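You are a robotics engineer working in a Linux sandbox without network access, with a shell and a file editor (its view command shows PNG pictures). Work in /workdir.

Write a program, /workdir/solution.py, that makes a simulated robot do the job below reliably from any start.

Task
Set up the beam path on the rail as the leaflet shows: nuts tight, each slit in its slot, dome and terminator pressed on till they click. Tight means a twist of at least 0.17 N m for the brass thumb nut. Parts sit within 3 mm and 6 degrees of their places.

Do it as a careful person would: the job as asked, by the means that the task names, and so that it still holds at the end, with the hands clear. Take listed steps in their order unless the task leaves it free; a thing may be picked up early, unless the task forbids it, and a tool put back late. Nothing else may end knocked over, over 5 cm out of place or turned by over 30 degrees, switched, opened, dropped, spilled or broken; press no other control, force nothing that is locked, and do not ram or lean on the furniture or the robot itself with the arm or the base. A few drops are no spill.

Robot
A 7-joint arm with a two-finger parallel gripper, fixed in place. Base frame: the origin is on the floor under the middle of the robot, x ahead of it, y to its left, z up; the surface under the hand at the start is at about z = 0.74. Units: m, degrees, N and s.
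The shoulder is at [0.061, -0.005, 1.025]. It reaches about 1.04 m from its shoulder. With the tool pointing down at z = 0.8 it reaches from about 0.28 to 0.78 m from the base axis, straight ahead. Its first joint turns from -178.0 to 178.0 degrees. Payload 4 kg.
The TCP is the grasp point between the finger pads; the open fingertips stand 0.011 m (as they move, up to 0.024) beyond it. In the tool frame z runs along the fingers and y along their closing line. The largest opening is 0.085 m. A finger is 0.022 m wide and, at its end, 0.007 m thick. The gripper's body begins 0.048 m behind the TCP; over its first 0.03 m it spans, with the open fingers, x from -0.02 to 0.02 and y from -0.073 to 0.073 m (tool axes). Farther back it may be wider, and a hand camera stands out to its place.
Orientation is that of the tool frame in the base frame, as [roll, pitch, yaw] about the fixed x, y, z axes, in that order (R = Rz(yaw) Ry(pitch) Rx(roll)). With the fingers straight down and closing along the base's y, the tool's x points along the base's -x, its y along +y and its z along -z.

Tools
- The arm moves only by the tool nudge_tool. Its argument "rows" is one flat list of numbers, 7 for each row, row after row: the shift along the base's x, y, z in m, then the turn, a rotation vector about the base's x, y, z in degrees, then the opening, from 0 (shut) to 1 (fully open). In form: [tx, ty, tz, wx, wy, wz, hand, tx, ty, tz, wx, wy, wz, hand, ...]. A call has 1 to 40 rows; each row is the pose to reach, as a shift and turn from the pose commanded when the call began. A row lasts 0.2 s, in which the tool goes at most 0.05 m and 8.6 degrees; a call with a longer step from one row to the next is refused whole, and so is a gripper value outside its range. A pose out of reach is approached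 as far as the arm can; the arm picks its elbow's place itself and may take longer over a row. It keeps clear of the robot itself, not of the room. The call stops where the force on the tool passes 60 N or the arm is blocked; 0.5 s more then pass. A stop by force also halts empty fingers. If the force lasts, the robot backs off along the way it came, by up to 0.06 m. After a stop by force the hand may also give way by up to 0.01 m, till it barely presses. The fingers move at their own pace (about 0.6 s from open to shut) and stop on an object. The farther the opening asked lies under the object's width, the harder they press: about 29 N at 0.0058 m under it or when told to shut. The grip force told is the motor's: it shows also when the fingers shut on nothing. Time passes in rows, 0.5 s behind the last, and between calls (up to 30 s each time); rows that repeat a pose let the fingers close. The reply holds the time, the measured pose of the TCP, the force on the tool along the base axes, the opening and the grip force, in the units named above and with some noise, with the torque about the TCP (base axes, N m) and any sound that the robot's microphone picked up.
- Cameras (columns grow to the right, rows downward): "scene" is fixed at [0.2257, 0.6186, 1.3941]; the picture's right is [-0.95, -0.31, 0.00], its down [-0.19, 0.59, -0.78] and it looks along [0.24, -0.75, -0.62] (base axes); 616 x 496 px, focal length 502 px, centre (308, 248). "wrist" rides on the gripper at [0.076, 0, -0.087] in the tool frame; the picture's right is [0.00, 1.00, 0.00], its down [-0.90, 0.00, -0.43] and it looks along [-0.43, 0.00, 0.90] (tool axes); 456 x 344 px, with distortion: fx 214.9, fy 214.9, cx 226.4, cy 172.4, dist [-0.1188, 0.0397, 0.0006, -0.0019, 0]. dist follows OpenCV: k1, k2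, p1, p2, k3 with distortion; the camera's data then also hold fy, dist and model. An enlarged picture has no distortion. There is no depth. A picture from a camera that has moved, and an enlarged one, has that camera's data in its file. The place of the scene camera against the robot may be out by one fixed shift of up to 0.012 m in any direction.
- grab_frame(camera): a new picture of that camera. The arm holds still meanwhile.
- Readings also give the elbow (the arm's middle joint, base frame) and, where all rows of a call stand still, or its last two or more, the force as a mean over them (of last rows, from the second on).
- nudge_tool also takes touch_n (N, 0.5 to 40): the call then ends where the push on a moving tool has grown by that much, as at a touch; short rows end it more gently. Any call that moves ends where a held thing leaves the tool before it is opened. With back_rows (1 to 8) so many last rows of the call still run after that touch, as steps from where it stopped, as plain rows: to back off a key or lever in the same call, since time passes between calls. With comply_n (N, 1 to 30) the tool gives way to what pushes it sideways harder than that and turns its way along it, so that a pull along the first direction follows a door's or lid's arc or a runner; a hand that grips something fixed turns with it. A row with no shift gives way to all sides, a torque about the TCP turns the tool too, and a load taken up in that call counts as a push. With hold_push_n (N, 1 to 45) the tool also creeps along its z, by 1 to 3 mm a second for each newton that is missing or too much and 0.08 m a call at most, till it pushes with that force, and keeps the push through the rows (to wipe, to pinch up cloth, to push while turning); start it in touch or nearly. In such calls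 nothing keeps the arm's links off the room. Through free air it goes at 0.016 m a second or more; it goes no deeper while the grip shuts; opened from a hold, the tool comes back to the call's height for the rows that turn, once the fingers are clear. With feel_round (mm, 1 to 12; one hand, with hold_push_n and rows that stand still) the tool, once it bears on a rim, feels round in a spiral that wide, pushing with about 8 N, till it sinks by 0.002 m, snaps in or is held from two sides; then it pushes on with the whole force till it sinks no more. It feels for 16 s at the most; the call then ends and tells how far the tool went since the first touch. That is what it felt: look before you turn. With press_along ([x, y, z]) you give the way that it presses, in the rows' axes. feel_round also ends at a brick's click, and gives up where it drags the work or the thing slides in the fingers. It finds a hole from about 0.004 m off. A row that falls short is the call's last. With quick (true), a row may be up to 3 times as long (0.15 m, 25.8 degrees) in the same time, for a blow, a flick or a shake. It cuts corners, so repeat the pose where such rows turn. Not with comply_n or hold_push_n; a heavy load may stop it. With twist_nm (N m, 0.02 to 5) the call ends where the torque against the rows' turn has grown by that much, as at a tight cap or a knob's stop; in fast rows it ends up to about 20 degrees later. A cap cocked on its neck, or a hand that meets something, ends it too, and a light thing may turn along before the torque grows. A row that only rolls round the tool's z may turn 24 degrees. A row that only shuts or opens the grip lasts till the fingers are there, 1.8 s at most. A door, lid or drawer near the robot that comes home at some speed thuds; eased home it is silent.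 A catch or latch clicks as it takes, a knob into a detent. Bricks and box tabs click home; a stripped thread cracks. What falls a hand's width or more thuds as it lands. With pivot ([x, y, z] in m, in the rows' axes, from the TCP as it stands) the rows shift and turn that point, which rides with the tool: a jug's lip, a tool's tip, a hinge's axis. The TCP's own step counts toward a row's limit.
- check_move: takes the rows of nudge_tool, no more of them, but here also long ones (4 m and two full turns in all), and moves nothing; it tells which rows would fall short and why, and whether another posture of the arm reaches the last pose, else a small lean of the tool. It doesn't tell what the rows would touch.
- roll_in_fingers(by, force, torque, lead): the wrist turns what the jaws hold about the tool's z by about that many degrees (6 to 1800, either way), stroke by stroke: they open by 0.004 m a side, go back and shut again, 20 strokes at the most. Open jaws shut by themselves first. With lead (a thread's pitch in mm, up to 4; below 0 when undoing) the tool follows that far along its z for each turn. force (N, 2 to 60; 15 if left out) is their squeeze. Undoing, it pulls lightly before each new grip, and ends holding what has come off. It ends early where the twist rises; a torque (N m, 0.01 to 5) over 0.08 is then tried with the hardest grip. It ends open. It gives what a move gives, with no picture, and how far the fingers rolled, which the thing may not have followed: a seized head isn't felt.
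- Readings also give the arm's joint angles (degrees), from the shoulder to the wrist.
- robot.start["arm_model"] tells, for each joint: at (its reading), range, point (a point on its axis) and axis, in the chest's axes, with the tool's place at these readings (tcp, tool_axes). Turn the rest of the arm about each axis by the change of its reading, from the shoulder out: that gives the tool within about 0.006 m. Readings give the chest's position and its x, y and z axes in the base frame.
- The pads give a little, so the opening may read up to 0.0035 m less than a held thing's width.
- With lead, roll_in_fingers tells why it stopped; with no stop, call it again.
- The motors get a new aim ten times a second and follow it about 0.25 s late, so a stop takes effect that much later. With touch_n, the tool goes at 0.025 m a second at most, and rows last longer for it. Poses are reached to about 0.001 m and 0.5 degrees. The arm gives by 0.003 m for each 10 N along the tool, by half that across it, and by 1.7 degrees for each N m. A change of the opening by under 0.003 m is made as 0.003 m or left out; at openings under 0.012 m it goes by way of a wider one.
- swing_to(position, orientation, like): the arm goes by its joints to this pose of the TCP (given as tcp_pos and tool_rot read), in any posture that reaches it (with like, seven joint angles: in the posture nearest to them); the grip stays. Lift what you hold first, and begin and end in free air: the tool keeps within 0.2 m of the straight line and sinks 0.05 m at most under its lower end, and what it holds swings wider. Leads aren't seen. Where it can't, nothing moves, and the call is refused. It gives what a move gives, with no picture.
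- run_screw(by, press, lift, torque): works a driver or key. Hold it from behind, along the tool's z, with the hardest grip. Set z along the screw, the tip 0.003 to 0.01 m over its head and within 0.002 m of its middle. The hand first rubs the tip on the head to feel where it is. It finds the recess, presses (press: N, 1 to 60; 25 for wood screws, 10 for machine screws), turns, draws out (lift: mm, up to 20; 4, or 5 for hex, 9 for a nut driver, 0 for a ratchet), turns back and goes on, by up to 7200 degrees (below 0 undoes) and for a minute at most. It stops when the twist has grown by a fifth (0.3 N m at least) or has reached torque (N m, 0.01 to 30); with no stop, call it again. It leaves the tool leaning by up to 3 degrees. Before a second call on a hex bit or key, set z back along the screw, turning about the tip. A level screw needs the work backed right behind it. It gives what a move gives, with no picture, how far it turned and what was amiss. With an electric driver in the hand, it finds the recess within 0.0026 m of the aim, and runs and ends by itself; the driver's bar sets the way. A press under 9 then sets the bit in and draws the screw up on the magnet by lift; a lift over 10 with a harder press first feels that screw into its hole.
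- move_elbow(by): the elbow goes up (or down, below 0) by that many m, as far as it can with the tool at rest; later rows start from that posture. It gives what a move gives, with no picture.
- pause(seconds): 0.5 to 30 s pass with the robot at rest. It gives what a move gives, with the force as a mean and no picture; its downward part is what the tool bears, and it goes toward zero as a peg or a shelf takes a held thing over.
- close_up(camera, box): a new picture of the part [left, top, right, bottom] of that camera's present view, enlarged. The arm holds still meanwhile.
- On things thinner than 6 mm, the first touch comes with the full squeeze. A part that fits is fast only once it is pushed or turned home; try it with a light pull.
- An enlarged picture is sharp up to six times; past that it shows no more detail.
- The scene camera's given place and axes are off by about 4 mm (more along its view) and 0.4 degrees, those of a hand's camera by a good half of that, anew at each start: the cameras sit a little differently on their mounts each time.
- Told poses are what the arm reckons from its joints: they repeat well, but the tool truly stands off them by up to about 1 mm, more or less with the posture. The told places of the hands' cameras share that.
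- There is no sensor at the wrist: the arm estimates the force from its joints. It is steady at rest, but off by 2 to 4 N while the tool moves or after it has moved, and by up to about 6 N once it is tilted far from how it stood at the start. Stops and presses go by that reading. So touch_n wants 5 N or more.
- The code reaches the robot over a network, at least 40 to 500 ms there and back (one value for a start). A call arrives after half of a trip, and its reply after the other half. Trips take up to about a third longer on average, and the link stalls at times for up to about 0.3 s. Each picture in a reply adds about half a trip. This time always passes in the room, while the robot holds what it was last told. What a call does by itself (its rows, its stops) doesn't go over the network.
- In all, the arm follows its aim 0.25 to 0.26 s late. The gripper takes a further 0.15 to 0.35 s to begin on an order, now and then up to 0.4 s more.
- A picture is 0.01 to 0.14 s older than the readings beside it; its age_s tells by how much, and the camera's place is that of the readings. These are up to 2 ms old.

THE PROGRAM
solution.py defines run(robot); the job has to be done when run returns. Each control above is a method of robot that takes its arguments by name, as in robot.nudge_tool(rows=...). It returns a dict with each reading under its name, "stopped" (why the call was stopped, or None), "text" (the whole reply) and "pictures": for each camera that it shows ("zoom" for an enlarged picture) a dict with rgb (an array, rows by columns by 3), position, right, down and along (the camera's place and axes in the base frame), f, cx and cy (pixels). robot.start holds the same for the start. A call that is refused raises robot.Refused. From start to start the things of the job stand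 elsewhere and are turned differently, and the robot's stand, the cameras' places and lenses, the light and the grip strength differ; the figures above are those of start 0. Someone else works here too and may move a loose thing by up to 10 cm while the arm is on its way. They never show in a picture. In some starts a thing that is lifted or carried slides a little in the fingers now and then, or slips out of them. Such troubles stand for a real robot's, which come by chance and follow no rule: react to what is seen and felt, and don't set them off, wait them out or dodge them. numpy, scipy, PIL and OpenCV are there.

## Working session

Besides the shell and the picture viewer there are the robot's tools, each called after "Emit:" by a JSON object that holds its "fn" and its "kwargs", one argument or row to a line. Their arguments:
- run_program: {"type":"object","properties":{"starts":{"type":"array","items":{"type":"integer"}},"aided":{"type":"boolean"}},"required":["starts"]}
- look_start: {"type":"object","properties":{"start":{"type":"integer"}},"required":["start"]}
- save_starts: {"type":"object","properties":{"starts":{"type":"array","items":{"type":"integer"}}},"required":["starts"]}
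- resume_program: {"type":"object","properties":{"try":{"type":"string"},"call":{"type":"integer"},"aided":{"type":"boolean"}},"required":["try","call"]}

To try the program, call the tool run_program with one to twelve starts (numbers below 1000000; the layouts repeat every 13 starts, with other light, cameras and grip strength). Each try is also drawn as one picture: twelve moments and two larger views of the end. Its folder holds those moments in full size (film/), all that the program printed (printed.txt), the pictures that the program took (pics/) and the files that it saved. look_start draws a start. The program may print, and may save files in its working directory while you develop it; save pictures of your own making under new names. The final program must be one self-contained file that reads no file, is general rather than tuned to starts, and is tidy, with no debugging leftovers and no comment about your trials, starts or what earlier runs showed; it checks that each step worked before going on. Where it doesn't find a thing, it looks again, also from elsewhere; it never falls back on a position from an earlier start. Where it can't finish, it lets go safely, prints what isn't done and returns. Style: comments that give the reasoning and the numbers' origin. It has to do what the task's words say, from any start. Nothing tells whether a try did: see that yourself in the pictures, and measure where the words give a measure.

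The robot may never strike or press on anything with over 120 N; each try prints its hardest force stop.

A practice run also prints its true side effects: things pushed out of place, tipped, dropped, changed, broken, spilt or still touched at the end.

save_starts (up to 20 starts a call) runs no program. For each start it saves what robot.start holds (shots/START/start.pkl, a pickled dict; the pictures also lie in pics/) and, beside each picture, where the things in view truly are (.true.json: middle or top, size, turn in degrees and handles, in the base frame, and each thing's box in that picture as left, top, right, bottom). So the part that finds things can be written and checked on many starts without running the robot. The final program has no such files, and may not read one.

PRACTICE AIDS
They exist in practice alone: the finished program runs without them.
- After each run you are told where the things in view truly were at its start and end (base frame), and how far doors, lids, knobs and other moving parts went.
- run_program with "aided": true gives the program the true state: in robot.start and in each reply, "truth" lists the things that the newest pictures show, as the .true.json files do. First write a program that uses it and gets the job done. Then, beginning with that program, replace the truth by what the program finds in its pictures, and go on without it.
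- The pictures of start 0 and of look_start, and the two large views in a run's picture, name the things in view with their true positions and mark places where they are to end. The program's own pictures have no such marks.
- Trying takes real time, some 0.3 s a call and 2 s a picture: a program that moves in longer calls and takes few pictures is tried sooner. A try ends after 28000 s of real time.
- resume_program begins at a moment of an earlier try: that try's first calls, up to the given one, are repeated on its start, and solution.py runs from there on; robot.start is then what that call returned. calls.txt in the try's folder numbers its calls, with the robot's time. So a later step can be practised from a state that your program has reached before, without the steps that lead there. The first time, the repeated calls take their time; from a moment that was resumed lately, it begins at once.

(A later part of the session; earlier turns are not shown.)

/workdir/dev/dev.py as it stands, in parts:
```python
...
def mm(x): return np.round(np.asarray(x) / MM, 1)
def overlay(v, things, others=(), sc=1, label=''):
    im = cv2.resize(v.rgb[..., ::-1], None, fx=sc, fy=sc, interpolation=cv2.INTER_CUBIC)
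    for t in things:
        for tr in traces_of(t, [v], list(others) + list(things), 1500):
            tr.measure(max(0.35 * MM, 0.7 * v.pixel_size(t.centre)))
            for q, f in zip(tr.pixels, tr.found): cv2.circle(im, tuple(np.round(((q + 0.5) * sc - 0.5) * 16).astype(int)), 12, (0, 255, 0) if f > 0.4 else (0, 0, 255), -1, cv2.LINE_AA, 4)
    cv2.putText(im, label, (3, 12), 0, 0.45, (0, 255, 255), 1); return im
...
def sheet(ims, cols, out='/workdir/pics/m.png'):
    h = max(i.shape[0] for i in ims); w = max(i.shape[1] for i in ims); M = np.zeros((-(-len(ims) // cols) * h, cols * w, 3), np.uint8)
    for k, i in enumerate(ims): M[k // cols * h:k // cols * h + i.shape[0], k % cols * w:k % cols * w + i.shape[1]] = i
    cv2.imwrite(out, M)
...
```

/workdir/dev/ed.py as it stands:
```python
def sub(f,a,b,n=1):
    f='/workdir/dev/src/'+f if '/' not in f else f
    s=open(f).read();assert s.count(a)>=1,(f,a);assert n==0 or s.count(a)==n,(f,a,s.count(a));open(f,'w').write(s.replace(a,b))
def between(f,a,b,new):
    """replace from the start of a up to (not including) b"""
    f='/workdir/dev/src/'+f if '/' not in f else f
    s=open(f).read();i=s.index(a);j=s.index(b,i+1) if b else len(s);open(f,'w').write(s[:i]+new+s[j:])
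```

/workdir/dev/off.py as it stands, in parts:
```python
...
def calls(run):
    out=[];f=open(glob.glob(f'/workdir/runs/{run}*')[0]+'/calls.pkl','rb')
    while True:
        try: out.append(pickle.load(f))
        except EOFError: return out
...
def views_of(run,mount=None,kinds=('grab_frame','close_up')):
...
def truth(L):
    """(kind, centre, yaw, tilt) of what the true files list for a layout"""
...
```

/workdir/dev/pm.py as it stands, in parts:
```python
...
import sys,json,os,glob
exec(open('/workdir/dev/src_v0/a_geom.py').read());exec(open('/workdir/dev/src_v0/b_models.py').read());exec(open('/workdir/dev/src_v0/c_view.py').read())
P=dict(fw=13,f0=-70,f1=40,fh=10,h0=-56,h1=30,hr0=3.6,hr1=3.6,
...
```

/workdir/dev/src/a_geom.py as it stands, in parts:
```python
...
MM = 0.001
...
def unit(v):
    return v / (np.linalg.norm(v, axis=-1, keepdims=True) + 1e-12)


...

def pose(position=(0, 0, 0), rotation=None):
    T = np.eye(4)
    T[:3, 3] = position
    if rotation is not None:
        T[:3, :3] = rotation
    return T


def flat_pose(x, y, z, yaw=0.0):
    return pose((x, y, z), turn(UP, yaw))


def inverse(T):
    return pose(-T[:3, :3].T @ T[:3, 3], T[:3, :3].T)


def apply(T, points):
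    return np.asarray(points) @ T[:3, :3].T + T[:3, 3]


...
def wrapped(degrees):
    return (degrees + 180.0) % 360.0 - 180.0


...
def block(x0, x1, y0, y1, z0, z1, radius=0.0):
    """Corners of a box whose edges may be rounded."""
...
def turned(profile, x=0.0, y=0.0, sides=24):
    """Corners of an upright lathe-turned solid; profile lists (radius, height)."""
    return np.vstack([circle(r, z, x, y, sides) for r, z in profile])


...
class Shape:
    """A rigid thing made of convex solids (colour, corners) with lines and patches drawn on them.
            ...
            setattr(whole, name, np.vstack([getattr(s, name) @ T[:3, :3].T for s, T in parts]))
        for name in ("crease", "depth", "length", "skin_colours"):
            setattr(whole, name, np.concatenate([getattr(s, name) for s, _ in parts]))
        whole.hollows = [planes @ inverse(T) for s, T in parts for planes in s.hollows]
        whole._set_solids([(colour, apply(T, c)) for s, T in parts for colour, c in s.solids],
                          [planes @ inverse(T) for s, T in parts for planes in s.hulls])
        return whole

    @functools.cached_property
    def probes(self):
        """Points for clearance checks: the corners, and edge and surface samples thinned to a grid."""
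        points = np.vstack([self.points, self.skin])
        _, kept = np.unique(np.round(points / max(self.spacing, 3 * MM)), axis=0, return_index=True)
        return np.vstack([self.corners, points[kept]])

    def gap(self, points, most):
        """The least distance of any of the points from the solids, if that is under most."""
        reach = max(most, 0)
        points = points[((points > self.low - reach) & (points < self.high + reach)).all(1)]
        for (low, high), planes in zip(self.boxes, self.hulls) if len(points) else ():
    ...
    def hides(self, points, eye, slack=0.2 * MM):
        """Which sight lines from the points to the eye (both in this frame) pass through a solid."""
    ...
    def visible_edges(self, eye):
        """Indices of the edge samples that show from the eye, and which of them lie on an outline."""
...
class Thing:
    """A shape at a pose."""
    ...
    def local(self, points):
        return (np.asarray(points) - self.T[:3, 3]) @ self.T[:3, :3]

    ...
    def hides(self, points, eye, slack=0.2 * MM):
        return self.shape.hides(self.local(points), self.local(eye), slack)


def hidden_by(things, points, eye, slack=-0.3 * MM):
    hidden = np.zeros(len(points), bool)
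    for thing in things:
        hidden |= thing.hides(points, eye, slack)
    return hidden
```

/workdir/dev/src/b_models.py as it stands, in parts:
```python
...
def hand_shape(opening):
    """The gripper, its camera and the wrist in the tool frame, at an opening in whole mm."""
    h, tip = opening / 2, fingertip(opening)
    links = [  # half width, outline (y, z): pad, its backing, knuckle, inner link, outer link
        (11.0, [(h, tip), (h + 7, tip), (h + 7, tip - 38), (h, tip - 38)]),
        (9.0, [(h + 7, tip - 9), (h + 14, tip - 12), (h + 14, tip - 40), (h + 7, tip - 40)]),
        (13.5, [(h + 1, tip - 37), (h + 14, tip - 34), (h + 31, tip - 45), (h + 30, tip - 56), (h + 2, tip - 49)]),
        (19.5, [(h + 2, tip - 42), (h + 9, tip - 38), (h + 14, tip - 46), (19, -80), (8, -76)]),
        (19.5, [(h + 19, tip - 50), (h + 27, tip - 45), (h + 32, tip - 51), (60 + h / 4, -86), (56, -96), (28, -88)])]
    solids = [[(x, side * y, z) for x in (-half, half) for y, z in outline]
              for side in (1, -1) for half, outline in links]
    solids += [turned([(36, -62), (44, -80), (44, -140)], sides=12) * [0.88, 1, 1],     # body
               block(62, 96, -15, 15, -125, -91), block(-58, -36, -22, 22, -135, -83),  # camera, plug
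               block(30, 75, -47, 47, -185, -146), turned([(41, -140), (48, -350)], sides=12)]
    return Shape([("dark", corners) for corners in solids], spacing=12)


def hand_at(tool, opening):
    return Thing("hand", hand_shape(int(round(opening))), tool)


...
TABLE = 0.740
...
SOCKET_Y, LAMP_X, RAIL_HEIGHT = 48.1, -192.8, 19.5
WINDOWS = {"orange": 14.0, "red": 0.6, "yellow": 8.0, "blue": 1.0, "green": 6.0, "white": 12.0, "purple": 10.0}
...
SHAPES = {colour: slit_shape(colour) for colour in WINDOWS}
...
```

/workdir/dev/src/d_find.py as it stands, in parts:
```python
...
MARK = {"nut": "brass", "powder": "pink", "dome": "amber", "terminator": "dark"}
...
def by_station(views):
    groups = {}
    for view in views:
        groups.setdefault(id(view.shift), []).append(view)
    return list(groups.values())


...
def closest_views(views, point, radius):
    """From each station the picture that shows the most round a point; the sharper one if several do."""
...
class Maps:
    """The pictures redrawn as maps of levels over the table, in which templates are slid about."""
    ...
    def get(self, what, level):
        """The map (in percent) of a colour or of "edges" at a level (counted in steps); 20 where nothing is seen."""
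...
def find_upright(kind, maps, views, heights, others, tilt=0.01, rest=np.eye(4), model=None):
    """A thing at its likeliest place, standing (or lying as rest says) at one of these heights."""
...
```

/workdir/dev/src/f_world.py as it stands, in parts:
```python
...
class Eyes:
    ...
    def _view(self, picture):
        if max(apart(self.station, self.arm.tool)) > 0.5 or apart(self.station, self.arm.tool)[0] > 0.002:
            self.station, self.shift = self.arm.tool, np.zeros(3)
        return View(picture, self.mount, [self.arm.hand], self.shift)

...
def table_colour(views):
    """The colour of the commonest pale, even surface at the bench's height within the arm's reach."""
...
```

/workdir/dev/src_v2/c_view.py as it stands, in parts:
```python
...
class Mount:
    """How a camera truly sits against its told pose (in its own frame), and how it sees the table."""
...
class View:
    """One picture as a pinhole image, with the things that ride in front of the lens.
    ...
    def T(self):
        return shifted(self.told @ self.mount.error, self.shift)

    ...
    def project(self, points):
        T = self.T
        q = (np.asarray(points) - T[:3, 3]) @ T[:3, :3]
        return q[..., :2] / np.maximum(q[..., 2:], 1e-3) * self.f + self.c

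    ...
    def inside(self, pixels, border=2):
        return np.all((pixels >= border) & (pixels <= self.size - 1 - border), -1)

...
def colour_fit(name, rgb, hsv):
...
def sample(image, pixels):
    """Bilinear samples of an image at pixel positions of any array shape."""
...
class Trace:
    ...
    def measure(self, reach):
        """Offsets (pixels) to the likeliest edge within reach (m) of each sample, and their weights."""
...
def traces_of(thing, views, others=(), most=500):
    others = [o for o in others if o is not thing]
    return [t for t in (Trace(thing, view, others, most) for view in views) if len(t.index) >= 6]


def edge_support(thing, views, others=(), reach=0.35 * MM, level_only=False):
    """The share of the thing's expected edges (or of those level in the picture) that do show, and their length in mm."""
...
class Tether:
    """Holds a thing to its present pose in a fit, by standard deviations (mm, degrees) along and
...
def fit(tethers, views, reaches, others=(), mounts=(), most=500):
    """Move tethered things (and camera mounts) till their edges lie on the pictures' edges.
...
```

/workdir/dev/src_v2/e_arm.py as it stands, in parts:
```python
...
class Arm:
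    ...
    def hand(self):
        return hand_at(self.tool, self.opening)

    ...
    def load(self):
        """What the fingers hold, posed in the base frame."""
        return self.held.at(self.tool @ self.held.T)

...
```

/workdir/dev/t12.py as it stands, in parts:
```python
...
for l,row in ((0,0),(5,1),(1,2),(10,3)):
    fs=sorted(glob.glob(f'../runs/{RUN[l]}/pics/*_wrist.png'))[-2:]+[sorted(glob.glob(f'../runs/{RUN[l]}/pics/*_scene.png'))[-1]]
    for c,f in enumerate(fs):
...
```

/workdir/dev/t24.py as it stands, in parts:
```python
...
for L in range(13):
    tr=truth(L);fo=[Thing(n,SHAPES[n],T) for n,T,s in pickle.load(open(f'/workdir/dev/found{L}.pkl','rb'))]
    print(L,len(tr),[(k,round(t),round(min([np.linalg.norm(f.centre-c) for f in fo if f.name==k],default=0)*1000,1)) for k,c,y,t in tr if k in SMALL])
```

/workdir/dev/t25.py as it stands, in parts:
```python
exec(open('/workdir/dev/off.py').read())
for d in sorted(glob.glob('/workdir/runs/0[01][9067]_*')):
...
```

```bash
cd /workdir; export OMP_NUM_THREADS=1 OPENBLAS_NUM_THREADS=1; mkdir -p dev/bench; cat >> dev/off.py <<'E'
def pack(views):
    ids=[id(v.shift) for v in views]
    return [dict(rgb=v.rgb,f=v.f,cx=v.c[0]+.5,cy=v.c[1]+.5,position=v.told[:3,3],right=v.told[:3,0],down=v.told[:3,1],along=v.told[:3,2],station=ids.index(id(v.shift)),shift=v.shift,hand=v.hand[0].T) for v in views]
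def unpack(pics,mount):
    sh={};return [View(p,mount,[hand_at(p['hand'],85)],sh.setdefault(p['station'],p['shift'].copy())) for p in pics]
def load_bench(name):
    d=pickle.load(open(f'/workdir/dev/bench/{name}.pkl','rb'));m=Mount(2.3*MM,.25);m.error,m.table_colour=d['mount']
    return d['L'],unpack(d['small'],m),unpack(d['large'],m),[Thing(n,SHAPES[n],T) for n,T in d['fixed']]
BENCH=sorted(os.path.basename(f)[:-4] for f in glob.glob('/workdir/dev/bench/*.pkl'))
E
cat > dev/mkbench.py <<'E'
exec(open('/workdir/dev/off.py').read())
CAM=pose([0.0757,0,-0.0872],np.array([[0,1,0],[-0.903,0,-0.4297],[-0.4297,0,0.903]]).T)
def save(run,L,mount,small,large,fixed):
    pickle.dump(dict(L=L,mount=(mount.error,mount.table_colour),small=pack(small),large=pack(large),fixed=[(t.name,t.T) for t in fixed]),open(f'/workdir/dev/bench/L{L:02d}_{run}.pkl','wb'))
    print(run,L,len(small),len(large),mount.table_colour,mm(mount.error[:3,3]),[round(edge_support(t,small+large,fixed,.5*MM)[0],2) for t in fixed[:3]],flush=True)
for d in sorted(sum([glob.glob(f'/workdir/runs/{a}*') for a in sys.argv[1:]],[])):
    run=d.split('/')[-1];L=int(run.split('start')[1])%13
    if os.path.exists(d+'/calls.pkl'):
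        V,eyes=views_of(run);mount=eyes.mount
        wide=[v for v in V if v.dist is not None and v.tool[2,3]>1.2]
        st=[g for g in by_station([v for v in V if v.dist is None])][:6]
        if len(st)<6: print(run,'short');continue
        mount.table_colour=table_colour(wide);maps=Maps(wide,(-0.6,-1.05),(1.1,1.05),6*MM);found=[]
        for kind in ("rail", "tray", "mat", "leaflet"): found.append(find_upright(kind, maps, wide, [TABLE + RAIL_HEIGHT * MM * (kind == "rail")], found))
        a,b=sum(st[:3],[]),sum(st[3:],[])
        if np.linalg.norm(a[0].eye-found[1].centre)>np.linalg.norm(b[0].eye-found[1].centre): a,b=b,a
        for reaches in ((5, 4, 3, 2), (1.4, 1, 0.7, 0.5)): fit([Tether(t, (8, 8, 0.05), (0.03, 0.03, 2)) for t in found[:3]], wide+a+b, reaches, mounts=[mount])
    else:
        mount=Mount(2.3*MM,.25);sh={};V=[]
        for f in sorted(glob.glob(d+'/pics/*_zoom.png')+glob.glob(d+'/pics/*_wrist.png')):
            c=json.load(open(f[:-4]+'.json'));c['rgb']=cv2.imread(f)[...,::-1]
            if c['position'][2]>1.35 or '000_' in f: continue
            v=View(c,mount,shift=sh.setdefault(tuple(np.round(c['position'],2)),np.zeros(3)));v.hand=[hand_at(v.told@inverse(CAM),85)];V.append(v)
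        wide=[v for v in V if v.dist is not None];a=[v for v in V if v.dist is None];b=[]
        mount.table_colour=table_colour(wide);maps=Maps(wide,(-0.6,-1.05),(1.1,1.05),6*MM);found=[]
        for kind in ("rail", "tray", "mat", "leaflet"): found.append(find_upright(kind, maps, wide, [TABLE + RAIL_HEIGHT * MM * (kind == "rail")], found))
        print([round(t.likeness,2) for t in found])
        for reaches in ((5, 4, 3, 2), (1.4, 1, 0.7, 0.5)): fit([Tether(t, (8, 8, 0.05), (0.03, 0.03, 2)) for t in found[:3]], V, reaches, mounts=[mount])
    save(run,L,mount,a,b,found[:3]+[Thing('easel',SHAPES['easel'],found[3].T)]+[Thing(k,SHAPES[k],found[1].T) for k in ('cart','basket')])
E
python3 dev/mkbench.py 009 010 016 017 > /tmp/a.txt 2>&1 & python3 dev/mkbench.py 005 006; wait; cat /tmp/a.txt
```

```text
[0.28, 0.44, 0.43, 0.28]
005_start0 0 18 0 [191. 189. 184.] [ 1.8 -0.8 -2.6] [np.float64(0.7), np.float64(0.71), 0.0]
[0.36, 0.36, 0.4, 0.45]
005_start1 1 18 0 [157. 156. 141.] [-3.  -0.1 -1.5] [0.0, np.float64(0.68), 0.0]
[0.37, 0.45, 0.45, 0.21]
005_start7 7 18 0 [172. 176. 173.] [-2.1 -1.1 -0.6] [np.float64(0.71), np.float64(0.73), 0.0]
[0.28, 0.4, 0.48, 0.3]
006_start10 10 18 0 [150. 155. 151.] [-0.2  0.9 -1.4] [np.float64(0.67), np.float64(0.76), 0.0]
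[0.3, 0.35, 0.39, 0.26]
006_start11 11 18 0 [198. 180. 164.] [-1.4 -0.5 -2.6] [0.0, np.float64(0.71), 0.0]
[0.37, 0.41, 0.42, 0.15]
006_start12 12 18 0 [149. 156. 153.] [ 0.4 -1.  -3.8] [np.float64(0.7), np.float64(0.72), 0.0]
[0.33, 0.43, 0.44, 0.23]
006_start2 2 18 0 [144. 146. 142.] [-1.7  0.7 -2.6] [np.float64(0.72), np.float64(0.72), 0.0]
[0.36, 0.47, 0.43, 0.16]
006_start3 3 18 0 [167. 166. 148.] [0. 0. 0.] [np.float64(0.34), np.float64(0.34), 0.0]
[0.36, 0.54, 0.46, 0.36]
006_start4 4 18 0 [164. 169. 168.] [ 1.2 -0.8  1.3] [0.0, np.float64(0.76), 0.0]
[0.4, 0.46, 0.44, 0.3]
006_start5 5 18 0 [184. 186. 180.] [ 0.9 -1.8  1.1] [np.float64(0.58), np.float64(0.69), 0.0]
[0.23, 0.35, 0.39, 0.21]
006_start6 6 18 0 [171. 169. 159.] [1.9 1.1 1.8] [0.0, np.float64(0.8), 0.0]
[0.27, 0.42, 0.35, 0.24]
006_start8 8 18 0 [186.  190.  180.5] [-1.4 -1.3 -0.5] [np.float64(0.71), np.float64(0.73), 0.0]
[0.28, 0.38, 0.39, 0.36]
006_start9 9 18 0 [183. 178. 161.] [-2.4 -2.4  4.1] [np.float64(0.54), np.float64(0.73), 0.0]
009_start13 short
009_start14 short
009_start15 short
009_start18 short
010_start0 0 18 18 [193. 192. 186.] [ 2.7 -1.1 -2.1] [np.float64(0.65), np.float64(0.69), np.float64(0.64)]
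016_start27 1 18 18 [140. 133. 123.] [ 1.4 -1.8  0.7] [np.float64(0.66), np.float64(0.66), np.float64(0.61)]
016_start28 2 18 18 [219. 215. 199.] [0.6 0.1 0. ] [np.float64(0.77), np.float64(0.72), np.float64(0.62)]
016_start29 3 18 18 [139. 140. 137.] [ 0.3 -2.2  0.4] [np.float64(0.68), np.float64(0.69), np.float64(0.62)]
016_start30 4 18 18 [145. 143. 133.] [-0.1 -0.6  2.2] [np.float64(0.63), np.float64(0.7), np.float64(0.57)]
017_start39 0 18 18 [180. 173. 161.] [-0.4 -1.3  0.3] [np.float64(0.73), np.float64(0.67), np.float64(0.64)]
017_start40 short
017_start41 2 18 18 [166. 170. 166.] [ 0.  -1.1  5. ] [np.float64(0.72), np.float64(0.72), np.float64(0.6)]
017_start42 3 18 18 [161. 154. 147.] [ 1.1 -0.8  4.3] [np.float64(0.65), np.float64(0.72), np.float64(0.57)]
017_start43 4 18 18 [147. 149. 145.] [ 0.   1.4 -2.1] [np.float64(0.7), np.float64(0.74), np.float64(0.62)]
017_start44 short
017_start45 6 18 18 [198. 192. 185.] [ 0.7 -1.7  3.8] [np.float64(0.7), np.float64(0.68), np.float64(0.66)]
```

```bash
cd /workdir; export OMP_NUM_THREADS=1 OPENBLAS_NUM_THREADS=1; cat > dev/t22.py <<'E'
exec(open('/workdir/dev/off.py').read())
L,V,_,fx=load_bench('L03_006_start3');print(V[0].mount.error,[v.shift for v in V[::6]],fx[1].T[:3,3],fx[0].T[:3,3],fx[2].T[:3,3])
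sheet([overlay(v,fx[:2]) for v in V[1::3]],3)
E
python3 dev/t22.py
```

```text
[[ 1.  0. -0.  0.]
 [ 0.  1.  0.  0.]
 [-0.  0.  1.  0.]
 [ 0.  0.  0.  1.]] [array([0., 0., 0.]), array([0., 0., 0.]), array([0., 0., 0.])] [ 0.449 -0.52   0.74 ] [ 0.576 -0.164  0.76 ] [0.511 0.174 0.74 ]
```

View /workdir/pics/m.png

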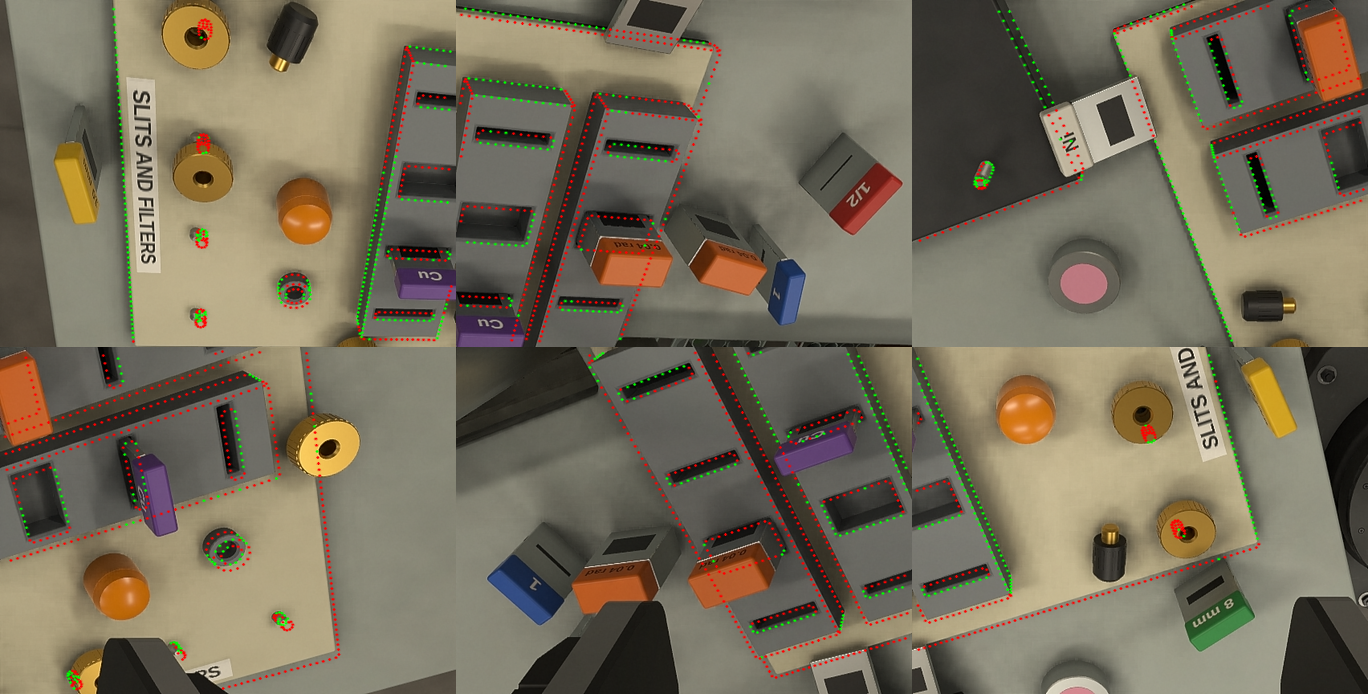

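```bash
cd /workdir; export OMP_NUM_THREADS=1 OPENBLAS_NUM_THREADS=1; cat > dev/t22.py <<'E'
exec(open('/workdir/dev/off.py').read())
L,V,_,fx=load_bench('L03_006_start3');m=V[0].mount;print(repr(m.error*1000))
for reaches in ((5, 4, 3, 2), (1.4, 1, 0.7, 0.5)): fit([Tether(t, (8, 8, 0.05), (0.03, 0.03, 2)) for t in fx[:3]], V, reaches, mounts=[m]);print(mm(m.error[:3,3]),edge_support(fx[1],V))
E
python3 dev/t22.py; python3 dev/mkbench.py 006_start3; ls runs/006_start3/pics/*wrist.png
```

```text
array([[1000.,    0.,   -0.,    0.],
       [   0., 1000.,    0.,    0.],
       [  -0.,    0., 1000.,    0.],
       [   0.,    0.,    0., 1000.]])
[ 0.   1.9 -2.8] (np.float64(0.6851643370035373), np.float64(12179.986290202287))
[ 1.8  2.4 -2.3] (np.float64(0.7011788677247313), np.float64(12180.58857562256))
[0.36, 0.47, 0.43, 0.16]
006_start3 3 18 0 [167. 166. 148.] [0. 0. 0.] [np.float64(0.34), np.float64(0.34), 0.0]
runs/006_start3/pics/000_wrist.png
runs/006_start3/pics/003_wrist.png
runs/006_start3/pics/012_wrist.png
runs/006_start3/pics/021_wrist.png
runs/006_start3/pics/030_wrist.png
runs/006_start3/pics/033_wrist.png
```

```bash
cd /workdir; export OMP_NUM_THREADS=1 OPENBLAS_NUM_THREADS=1; cat > dev/t22.py <<'E'
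src=open('/workdir/dev/mkbench.py').read().replace("        for reaches in ((5, 4, 3, 2), (1.4, 1, 0.7, 0.5)): fit([Tether(t, (8, 8, 0.05), (0.03, 0.03, 2)) for t in found[:3]], V,","""        for t in found[:3]:
            for tr in traces_of(t,V):
                tr.measure(5*MM);q=(tr.points-tr.view.eye)@tr.view.T[:3,2]
                if q.min()<0.1 or tr.length.max()>100 or tr.reach>30: print(t.name,len(q),q.min(),q.max(),tr.scale,tr.reach,tr.length.max())
        for reaches in ((5, 4, 3, 2), (1.4, 1, 0.7, 0.5)): fit([Tether(t, (8, 8, 0.05), (0.03, 0.03, 2)) for t in found[:3]], V,""")
import sys;sys.argv=['','006_start3'];exec(src)
print(mount.error,mount.spread,[v.shift for v in V[::5]])
E
python3 dev/t22.py
```

```text
[0.36, 0.47, 0.43, 0.16]
006_start3 3 18 0 [167. 166. 148.] [0. 0. 0.] [np.float64(0.34), np.float64(0.34), 0.0]
[[ 1.  0. -0.  0.]
 [ 0.  1.  0.  0.]
 [-0.  0.  1.  0.]
 [ 0.  0.  0.  1.]] [0.002 0.002 0.002 0.004 0.004 0.004] [array([0., 0., 0.]), array([0., 0., 0.]), array([0., 0., 0.]), array([0., 0., 0.]), array([0., 0., 0.])]
```

```bash
cd /workdir; export OMP_NUM_THREADS=1 OPENBLAS_NUM_THREADS=1; cat > dev/t22.py <<'E'
import sys;sys.argv=['','006_start3'];exec(open('/workdir/dev/mkbench.py').read())
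print(mount.error[:3,3]*1e3)
_s=np.linalg.solve
def solve(H,b):
    x=_s(H,b);print(np.log10(np.diag(H)[:27]).round(0),np.abs(x).max());return x
np.linalg.solve=solve
fit([Tether(t, (8, 8, 0.05), (0.03, 0.03, 2)) for t in found[:3]], V, (5,), mounts=[mount])
print(mount.error[:3,3]*1e3)
for t in found[:3]:
    for tr in traces_of(t,V):
        tr.measure(5*MM);q=(tr.points-tr.view.eye)@tr.view.T[:3,2]
        if tr.view.dist is not None: print(t.name,len(q),q.min(),q.max(),tr.scale,tr.reach,tr.length.max())
E
python3 dev/t22.py
```

```text
[0.36, 0.47, 0.43, 0.16]
006_start3 3 18 0 [167. 166. 148.] [0. 0. 0.] [np.float64(0.34), np.float64(0.34), 0.0]
[0. 0. 0.]
[7. 7. 9. 7. 7. 5. 7. 7. 9. 7. 7. 5. 6. 6. 9. 7. 7. 4. 7. 7. 7. 7. 7. 6. 7. 7. 7.] 0.003248177324382125
[7. 7. 9. 7. 7. 5. 7. 7. 9. 7. 7. 5. 6. 6. 9. 7. 7. 4. 7. 7. 7. 7. 7. 6. 7. 7. 7.] 0.001313866274339422
[ 0.006  1.507 -2.498]
rail 149 0.2586246289472331 0.3286385345450059 0.0013622692632162623 3.6703463368139158 5.826727858667961
rail 512 0.30662612552613816 0.42663545316854695 0.0016685879040824578 2.996545754506987 5.0716825102376335
rail 381 0.40963845559745965 0.5343244119872594 0.002109757665970959 2.369940434698639 4.280010915837942
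rail 848 0.36858852086796284 0.46430441843716974 0.002029686752882214 2.4634343170934407 6.34058278851013
rail 643 0.37898394410150676 0.6415209230125256 0.00229847038297137 2.1753597684109383 5.288729084297332
tray 551 0.28485908520810216 0.46762960553151733 0.0017200363220478993 2.9069153574890385 8.438774543502745
tray 533 0.2998269018853332 0.42583104737690536 0.0016115434458943093 3.1026157021943037 7.421459810288467
tray 973 0.30162897056191434 0.41273109617955545 0.001634212740232296 3.059577175545255 3.770039410522001
tray 378 0.43955255464146076 0.47187467516639564 0.0021125989963844773 2.366752994087874 3.224869356027767
tray 101 0.6419824613102366 0.6591581852231106 0.0030264849590330625 1.6520815624993093 3.09728144193585
mat 9 0.4462394518908405 0.46080885864163806 0.00210649711283825 2.373608760024885 6.128558578254711
mat 258 0.44951482536332954 0.4803935894452095 0.0021493339437217724 2.326302068882806 6.217582588707407
mat 225 0.3496056686096526 0.4539864725921908 0.0018593369899815252 2.6891306024357 7.765969587391896
```

```bash
cd /workdir; export OMP_NUM_THREADS=1 OPENBLAS_NUM_THREADS=1; cat > dev/t22.py <<'E'
import sys;sys.argv=['','006_start3']
import numpy as np
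_s=np.linalg.solve
def solve(H,b):
    x=_s(H,b)
    if len(H)>20: print(np.log10(np.diag(H)[:27]).round(0),np.abs(x).max(),x[18:21]*1e3)
    return x
np.linalg.solve=solve
exec(open('/workdir/dev/mkbench.py').read())
E
python3 dev/t22.py
```

```text
[0.36, 0.47, 0.43, 0.16]
[7. 7. 9. 7. 7. 5. 7. 7. 9. 7. 7. 5. 6. 6. 9. 7. 7. 4. 7. 7. 7. 7. 7. 6. 7. 7. 7.] 0.0038848634271255412 [ 0.429  1.391 -1.944]
[7. 7. 9. 7. 7. 5. 7. 7. 9. 7. 7. 5. 6. 6. 9. 7. 7. 4. 7. 7. 7. 7. 7. 6. 7. 7. 7.] 0.0013604054575731982 [-0.463  0.159 -0.616]
[7. 7. 9. 7. 7. 6. 7. 7. 9. 7. 7. 5. 6. 7. 9. 7. 7. 4. 8. 8. 7. 7. 7. 6. 7. 7. 7.] 0.0007973563860674913 [-0.149  0.416 -0.371]
[7. 7. 9. 7. 7. 6. 7. 7. 9. 7. 7. 5. 6. 7. 9. 7. 7. 4. 8. 8. 7. 7. 7. 6. 7. 7. 7.] 0.00012746930804495327 [-0.01   0.063 -0.065]
[6. 6. 9. 7. 7. 5. 5. 6. 9. 7. 7. 4. 6. 6. 9. 7. 7. 4. 7. 7. 6. 6. 6. 5. 7. 7. 7.] 0.00448367338311418 [ 0.018 -1.102  0.783]
[6. 6. 9. 7. 7. 5. 5. 6. 9. 7. 7. 4. 6. 6. 9. 7. 7. 4. 7. 7. 6. 6. 6. 5. 7. 7. 7.] 0.0004991354323026569 [-0.012 -0.062  0.13 ]
[7. 8. 9. 7. 7. 6. 8. 8. 9. 7. 7. 6. 7. 7. 9. 7. 7. 5. 8. 8. 7. 7. 7. 7. 8. 8. 7.] 0.0027388538862940055 [-0.095  0.803 -0.851]
[7. 8. 9. 7. 7. 6. 8. 8. 9. 7. 7. 6. 7. 7. 9. 7. 7. 5. 8. 8. 7. 7. 7. 7. 8. 8. 7.] 0.0013893665985407926 [ 0.194  0.54  -0.261]
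[4. 4. 9. 7. 7. 3. 4. 4. 9. 7. 7. 3. 4. 4. 9. 7. 7. 3. 5. 5. 5. 5. 5. 5. 7. 7. 7.] 0.004619959446622896 [ 0.087 -2.206  3.196]
[4. 4. 9. 7. 7. 3. 4. 4. 9. 7. 7. 3. 4. 4. 9. 7. 7. 3. 5. 5. 5. 5. 5. 5. 7. 7. 7.] 1.2400197516719807e-05 [-0.012  0.007  0.005]
[8. 8. 9. 7. 7. 6. 8. 9. 9. 7. 7. 6. 7. 7. 9. 7. 7. 5. 9. 9. 8. 8. 8. 7. 8. 8. 8.] 0.002533071943276415 [ 1.026  1.342 -1.376]
[8. 8. 9. 7. 7. 6. 8. 9. 9. 7. 7. 6. 7. 7. 9. 7. 7. 5. 9. 9. 8. 8. 8. 7. 8. 8. 8.] 0.001634436956241147 [ 0.04   0.679 -0.897]
[8. 8. 9. 7. 7. 7. 9. 9. 9. 7. 7. 7. 7. 7. 9. 7. 7. 5. 9. 9. 8. 8. 8. 7. 8. 8. 8.] 0.0009654714071028966 [-0.327  0.21  -0.496]
[8. 8. 9. 7. 7. 7. 9. 9. 9. 7. 7. 7. 7. 7. 9. 7. 7. 5. 9. 9. 8. 8. 8. 7. 8. 8. 8.] 0.0015404058447495836 [-0.554  0.034 -0.257]
[4. 4. 9. 7. 7. 3. 4. 4. 9. 7. 7. 3. 4. 4. 9. 7. 7. 3. 5. 5. 5. 5. 5. 5. 7. 7. 7.] 0.004261350186613202 [-0.188 -2.266  3.025]
[4. 4. 9. 7. 7. 3. 4. 4. 9. 7. 7. 3. 4. 4. 9. 7. 7. 3. 5. 5. 5. 5. 5. 5. 7. 7. 7.] 9.978954377312373e-06 [-0.01   0.008  0.005]
006_start3 3 18 0 [167. 166. 148.] [0. 0. 0.] [np.float64(0.34), np.float64(0.34), 0.0]
```

```bash
cd /workdir; export OMP_NUM_THREADS=1 OPENBLAS_NUM_THREADS=1; python3 - <<'E'
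exec(open('/workdir/dev/ed.py').read())
between('a_geom.py','@functools.cache\ndef hand_shape','    h, tip = opening','''@functools.cache
def hand_shape(opening, in_sight=False):
    """The gripper, its camera and the wrist in the tool frame, at an opening in whole mm; or only what the camera sees of them."""
''')
between('a_geom.py','    solids += [turned([(36, -62)','    return Shape([("dark"','''    solids.append(turned([(36, -62), (44, -80), (44, -140)], sides=12) * [0.88, 1, 1])     # the body
    if not in_sight:                        # the camera, its plug, its bracket and the wrist
        solids += [block(62, 96, -15, 15, -125, -91), block(-58, -36, -22, 22, -135, -83),
                   block(30, 75, -47, 47, -185, -146), turned([(41, -140), (48, -350)], sides=12)]
''')
sub('a_geom.py','''def hand_at(tool, opening):
    return Thing("hand", hand_shape(int(round(opening))), tool)''','''def hand_at(tool, opening, in_sight=False):
    return Thing("hand", hand_shape(int(round(opening)), in_sight), tool)''')
sub('f_world.py','[self.arm.hand], self.shift','[hand_at(self.arm.tool, self.arm.opening, True)], self.shift')
sub('/workdir/dev/off.py',"hand_at(p['hand'],85)","hand_at(p['hand'],85,True)")
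sub('/workdir/dev/mkbench.py',"inverse(CAM),85)","inverse(CAM),85,True)")
E
python3 dev/mkbench.py 010 016 017 > /tmp/a.txt 2>&1 & python3 dev/mkbench.py 005 006 | grep start | sed 's/np.float64//g'; wait; sed 's/np.float64//g' /tmp/a.txt
cat > dev/t26.py <<'E'
exec(open('/workdir/dev/off.py').read())
S={}
for b in BENCH:
    L,V,_,fx=load_bench(b);gain=np.float32([.6,.62,.61]/V[0].mount.table_colour)
    th=[Thing(k,SHAPES[k],flat_pose(c[0],c[1],c[2]-.023,y)) for k,c,y,t in truth(L) if k in WINDOWS and t==0]
    th+=[Thing(n,SHAPES[n],T) for n,T,s in pickle.load(open(f'/workdir/dev/found{L}.pkl','rb')) if n not in WINDOWS and s>.45]
    for t in th:
        fit([Tether(t,1,1)],V,(1,.6),fx+th)
        col=MARK.get(t.name,t.name);sh=t.shape;i=np.flatnonzero(sh.skin_colours==col)
        for v in closest_views(V,t.centre,.03):
            P=apply(t.T,sh.skin[i]);N=sh.skin_normals[i]@t.T[:3,:3].T;px=v.project(P)
            ok=(N@unit(v.eye-t.centre)>.35)&v.inside(px)&~hidden_by([o for o in th+fx if o is not t]+v.hand,P,v.eye)&~t.hides(P+.3*MM*N,v.eye)
            E=np.array([*v.project(apply(t.T,sh.points[sh.visible_edges(t.local(v.eye))[0]]))]);ok&=np.linalg.norm(px[:,None]-E,axis=-1).min(1)>2.8
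            if ok.any():
                raw=sample(cv2.GaussianBlur(v.rgb.astype(np.float32),(0,0),.9),px[ok])
                S.setdefault(t.name,[]).append(np.c_[raw,np.tile(gain,(len(raw),1)),N[ok,2],np.full(len(raw),BENCH.index(b))])
pickle.dump({k:np.vstack(v) for k,v in S.items()},open('/workdir/dev/colours.pkl','wb'))
E
python3 dev/t26.py; cat > dev/t27.py <<'E'
exec(open('/workdir/dev/off.py').read())
S=pickle.load(open('/workdir/dev/colours.pkl','rb'))
for k,s in S.items():
    rgb=np.float32(s[:,:3]*s[:,3:6]);hsv=cv2.cvtColor(rgb[None],cv2.COLOR_RGB2HSV)[0];clip=(s[:,:3]>248).sum(1);h0=np.median(hsv[:,0]) if k not in('red','white','terminator') else 0
    for c in (0,1,2,3):
        m=clip==c
        if m.sum()>15: print('%-10s clip%d n=%5d'%(k,c,m.sum()),'h',np.percentile(h0+wrapped(hsv[m,0]-h0),[3,15,50,85,97]).round(0),'s',np.percentile(hsv[m,1],[3,15,50,85,97]).round(2),'v',np.percentile(hsv[m,2],[3,50,97]).round(2),'fit %.2f'%colour_fit(MARK.get(k,k),rgb[None,m],hsv[None,m]).mean())
E
python3 dev/t27.py
```

```text
005_start0 0 18 0 [191. 189. 184.] [ 1.8 -0.8 -2.6] [(0.7), (0.71), 0.0]
005_start1 1 18 0 [157. 156. 141.] [-3.  -0.1 -1.5] [0.0, (0.68), 0.0]
005_start7 7 18 0 [172. 176. 173.] [-2.1 -1.1 -0.6] [(0.71), (0.73), 0.0]
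006_start10 10 18 0 [150. 155. 151.] [-0.2  0.9 -1.4] [(0.67), (0.76), 0.0]
006_start11 11 18 0 [198. 180. 164.] [-1.4 -0.5 -2.6] [0.0, (0.71), 0.0]
006_start12 12 18 0 [149. 156. 153.] [ 0.4 -1.  -3.8] [(0.7), (0.72), 0.0]
006_start2 2 18 0 [144. 146. 142.] [-1.7  0.7 -2.6] [(0.72), (0.72), 0.0]
006_start3 3 18 0 [167. 166. 148.] [0. 0. 0.] [(0.34), (0.34), 0.0]
006_start4 4 18 0 [164. 169. 168.] [ 1.2 -0.8  1.3] [0.0, (0.76), 0.0]
006_start5 5 18 0 [184. 186. 180.] [ 0.9 -1.8  1.1] [(0.58), (0.69), 0.0]
006_start6 6 18 0 [171. 169. 159.] [1.9 1.1 1.8] [0.0, (0.8), 0.0]
006_start8 8 18 0 [186.  190.  180.5] [-1.4 -1.3 -0.5] [(0.71), (0.73), 0.0]
006_start9 9 18 0 [183. 178. 161.] [-2.4 -2.4  4.1] [(0.54), (0.73), 0.0]
010_start0 0 18 18 [193. 192. 186.] [ 2.7 -1.1 -2.1] [(0.65), (0.69), (0.64)]
016_start27 1 18 18 [140. 133. 123.] [ 1.4 -1.8  0.7] [(0.66), (0.66), (0.61)]
016_start28 2 18 18 [219. 215. 199.] [0.6 0.1 0. ] [(0.77), (0.72), (0.62)]
016_start29 3 18 18 [139. 140. 137.] [ 0.3 -2.2  0.4] [(0.68), (0.69), (0.62)]
016_start30 4 18 18 [145. 143. 133.] [-0.1 -0.6  2.2] [(0.63), (0.7), (0.57)]
017_start39 0 18 18 [180. 173. 161.] [-0.4 -1.3  0.3] [(0.73), (0.67), (0.64)]
017_start40 short
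017_start41 2 18 18 [166. 170. 166.] [ 0.  -1.1  5. ] [(0.72), (0.72), (0.6)]
017_start42 3 18 18 [161. 154. 147.] [ 1.1 -0.8  4.3] [(0.65), (0.72), (0.57)]
017_start43 4 18 18 [147. 149. 145.] [ 0.   1.4 -2.1] [(0.7), (0.74), (0.62)]
017_start44 short
017_start45 6 18 18 [198. 192. 185.] [ 0.7 -1.7  3.8] [(0.7), (0.68), (0.66)]
orange     clip0 n= 4673 h [19. 20. 21. 23. 23.] s [0.61 0.66 0.76 0.81 0.86] v [0.29 0.67 0.87] fit 1.00
orange     clip1 n=  585 h [21. 22. 24. 27. 29.] s [0.54 0.63 0.72 0.78 0.8 ] v [0.69 0.77 0.85] fit 0.67
yellow     clip0 n= 1533 h [43. 44. 45. 46. 46.] s [0.67 0.72 0.79 0.84 0.88] v [0.35 0.63 0.88] fit 0.94
yellow     clip1 n=  104 h [45. 45. 50. 54. 60.] s [0.58 0.67 0.72 0.77 0.79] v [0.7  0.77 0.79] fit 0.45
blue       clip0 n= 1489 h [221. 221. 222. 224. 225.] s [0.37 0.55 0.64 0.69 0.73] v [0.24 0.54 0.73] fit 0.96
green      clip0 n= 1359 h [ 98. 120. 131. 133. 134.] s [0.12 0.33 0.53 0.59 0.63] v [0.25 0.43 0.57] fit 0.85
white      clip0 n= 1243 h [30. 38. 44. 50. 55.] s [0.04 0.05 0.06 0.09 0.11] v [0.29 0.55 0.9 ] fit 0.63
white      clip1 n=   66 h [ 42.  45. 117. 150. 157.] s [0.02 0.02 0.03 0.05 0.05] v [0.71 0.78 0.87] fit 0.28
white      clip2 n=   23 h [122. 131. 161. 164. 165.] s [0.02 0.03 0.06 0.07 0.07] v [0.72 0.91 0.91] fit 0.00
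white      clip3 n=   62 h [-169. -166. -162. -147. -146.] s [0.05 0.05 0.08 0.11 0.11] v [0.78 0.83 0.84] fit 0.00
purple     clip0 n= 1498 h [264. 265. 266. 269. 278.] s [0.1  0.37 0.47 0.52 0.55] v [0.25 0.48 0.66] fit 0.88
powder     clip0 n= 1741 h [339. 340. 341. 341. 342.] s [0.3  0.32 0.33 0.34 0.35] v [0.62 0.68 0.8 ] fit 1.00
powder     clip1 n=  212 h [319. 328. 337. 342. 342.] s [0.17 0.21 0.29 0.32 0.32] v [0.7  0.77 0.85] fit 0.68
dome       clip0 n= 3489 h [26. 27. 29. 32. 33.] s [0.58 0.67 0.77 0.9  0.93] v [0.33 0.6  0.88] fit 0.99
dome       clip1 n=  312 h [29. 31. 34. 38. 42.] s [0.35 0.5  0.75 0.86 0.9 ] v [0.69 0.77 0.85] fit 0.56
nut        clip0 n= 9035 h [38. 39. 40. 42. 43.] s [0.56 0.61 0.65 0.69 0.73] v [0.25 0.46 0.84] fit 0.99
nut        clip1 n=  525 h [42. 44. 48. 60. 70.] s [0.26 0.39 0.51 0.58 0.6 ] v [0.7  0.83 1.04] fit 0.83
nut        clip2 n=  268 h [ 61.  64.  81. 115. 188.] s [0.05 0.06 0.19 0.38 0.44] v [0.73 0.82 1.1 ] fit 0.33
terminator clip0 n= 1862 h [-97. -22.  28.  47. 100.] s [0.01 0.01 0.03 0.16 0.21] v [0.08 0.16 0.27] fit 0.94
red        clip0 n= 1280 h [ 2.  2.  3.  5. 12.] s [0.19 0.51 0.67 0.74 0.78] v [0.27 0.56 0.76] fit 0.87
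red        clip1 n=   39 h [3. 3. 3. 3. 3.] s [0.57 0.58 0.67 0.72 0.72] v [0.69 0.7  0.76] fit 1.00Traceback (most recent call last):
  File "<stdin>", line 2, in <module>
  File "<string>", line 7, in between
ValueError: substring not found
```

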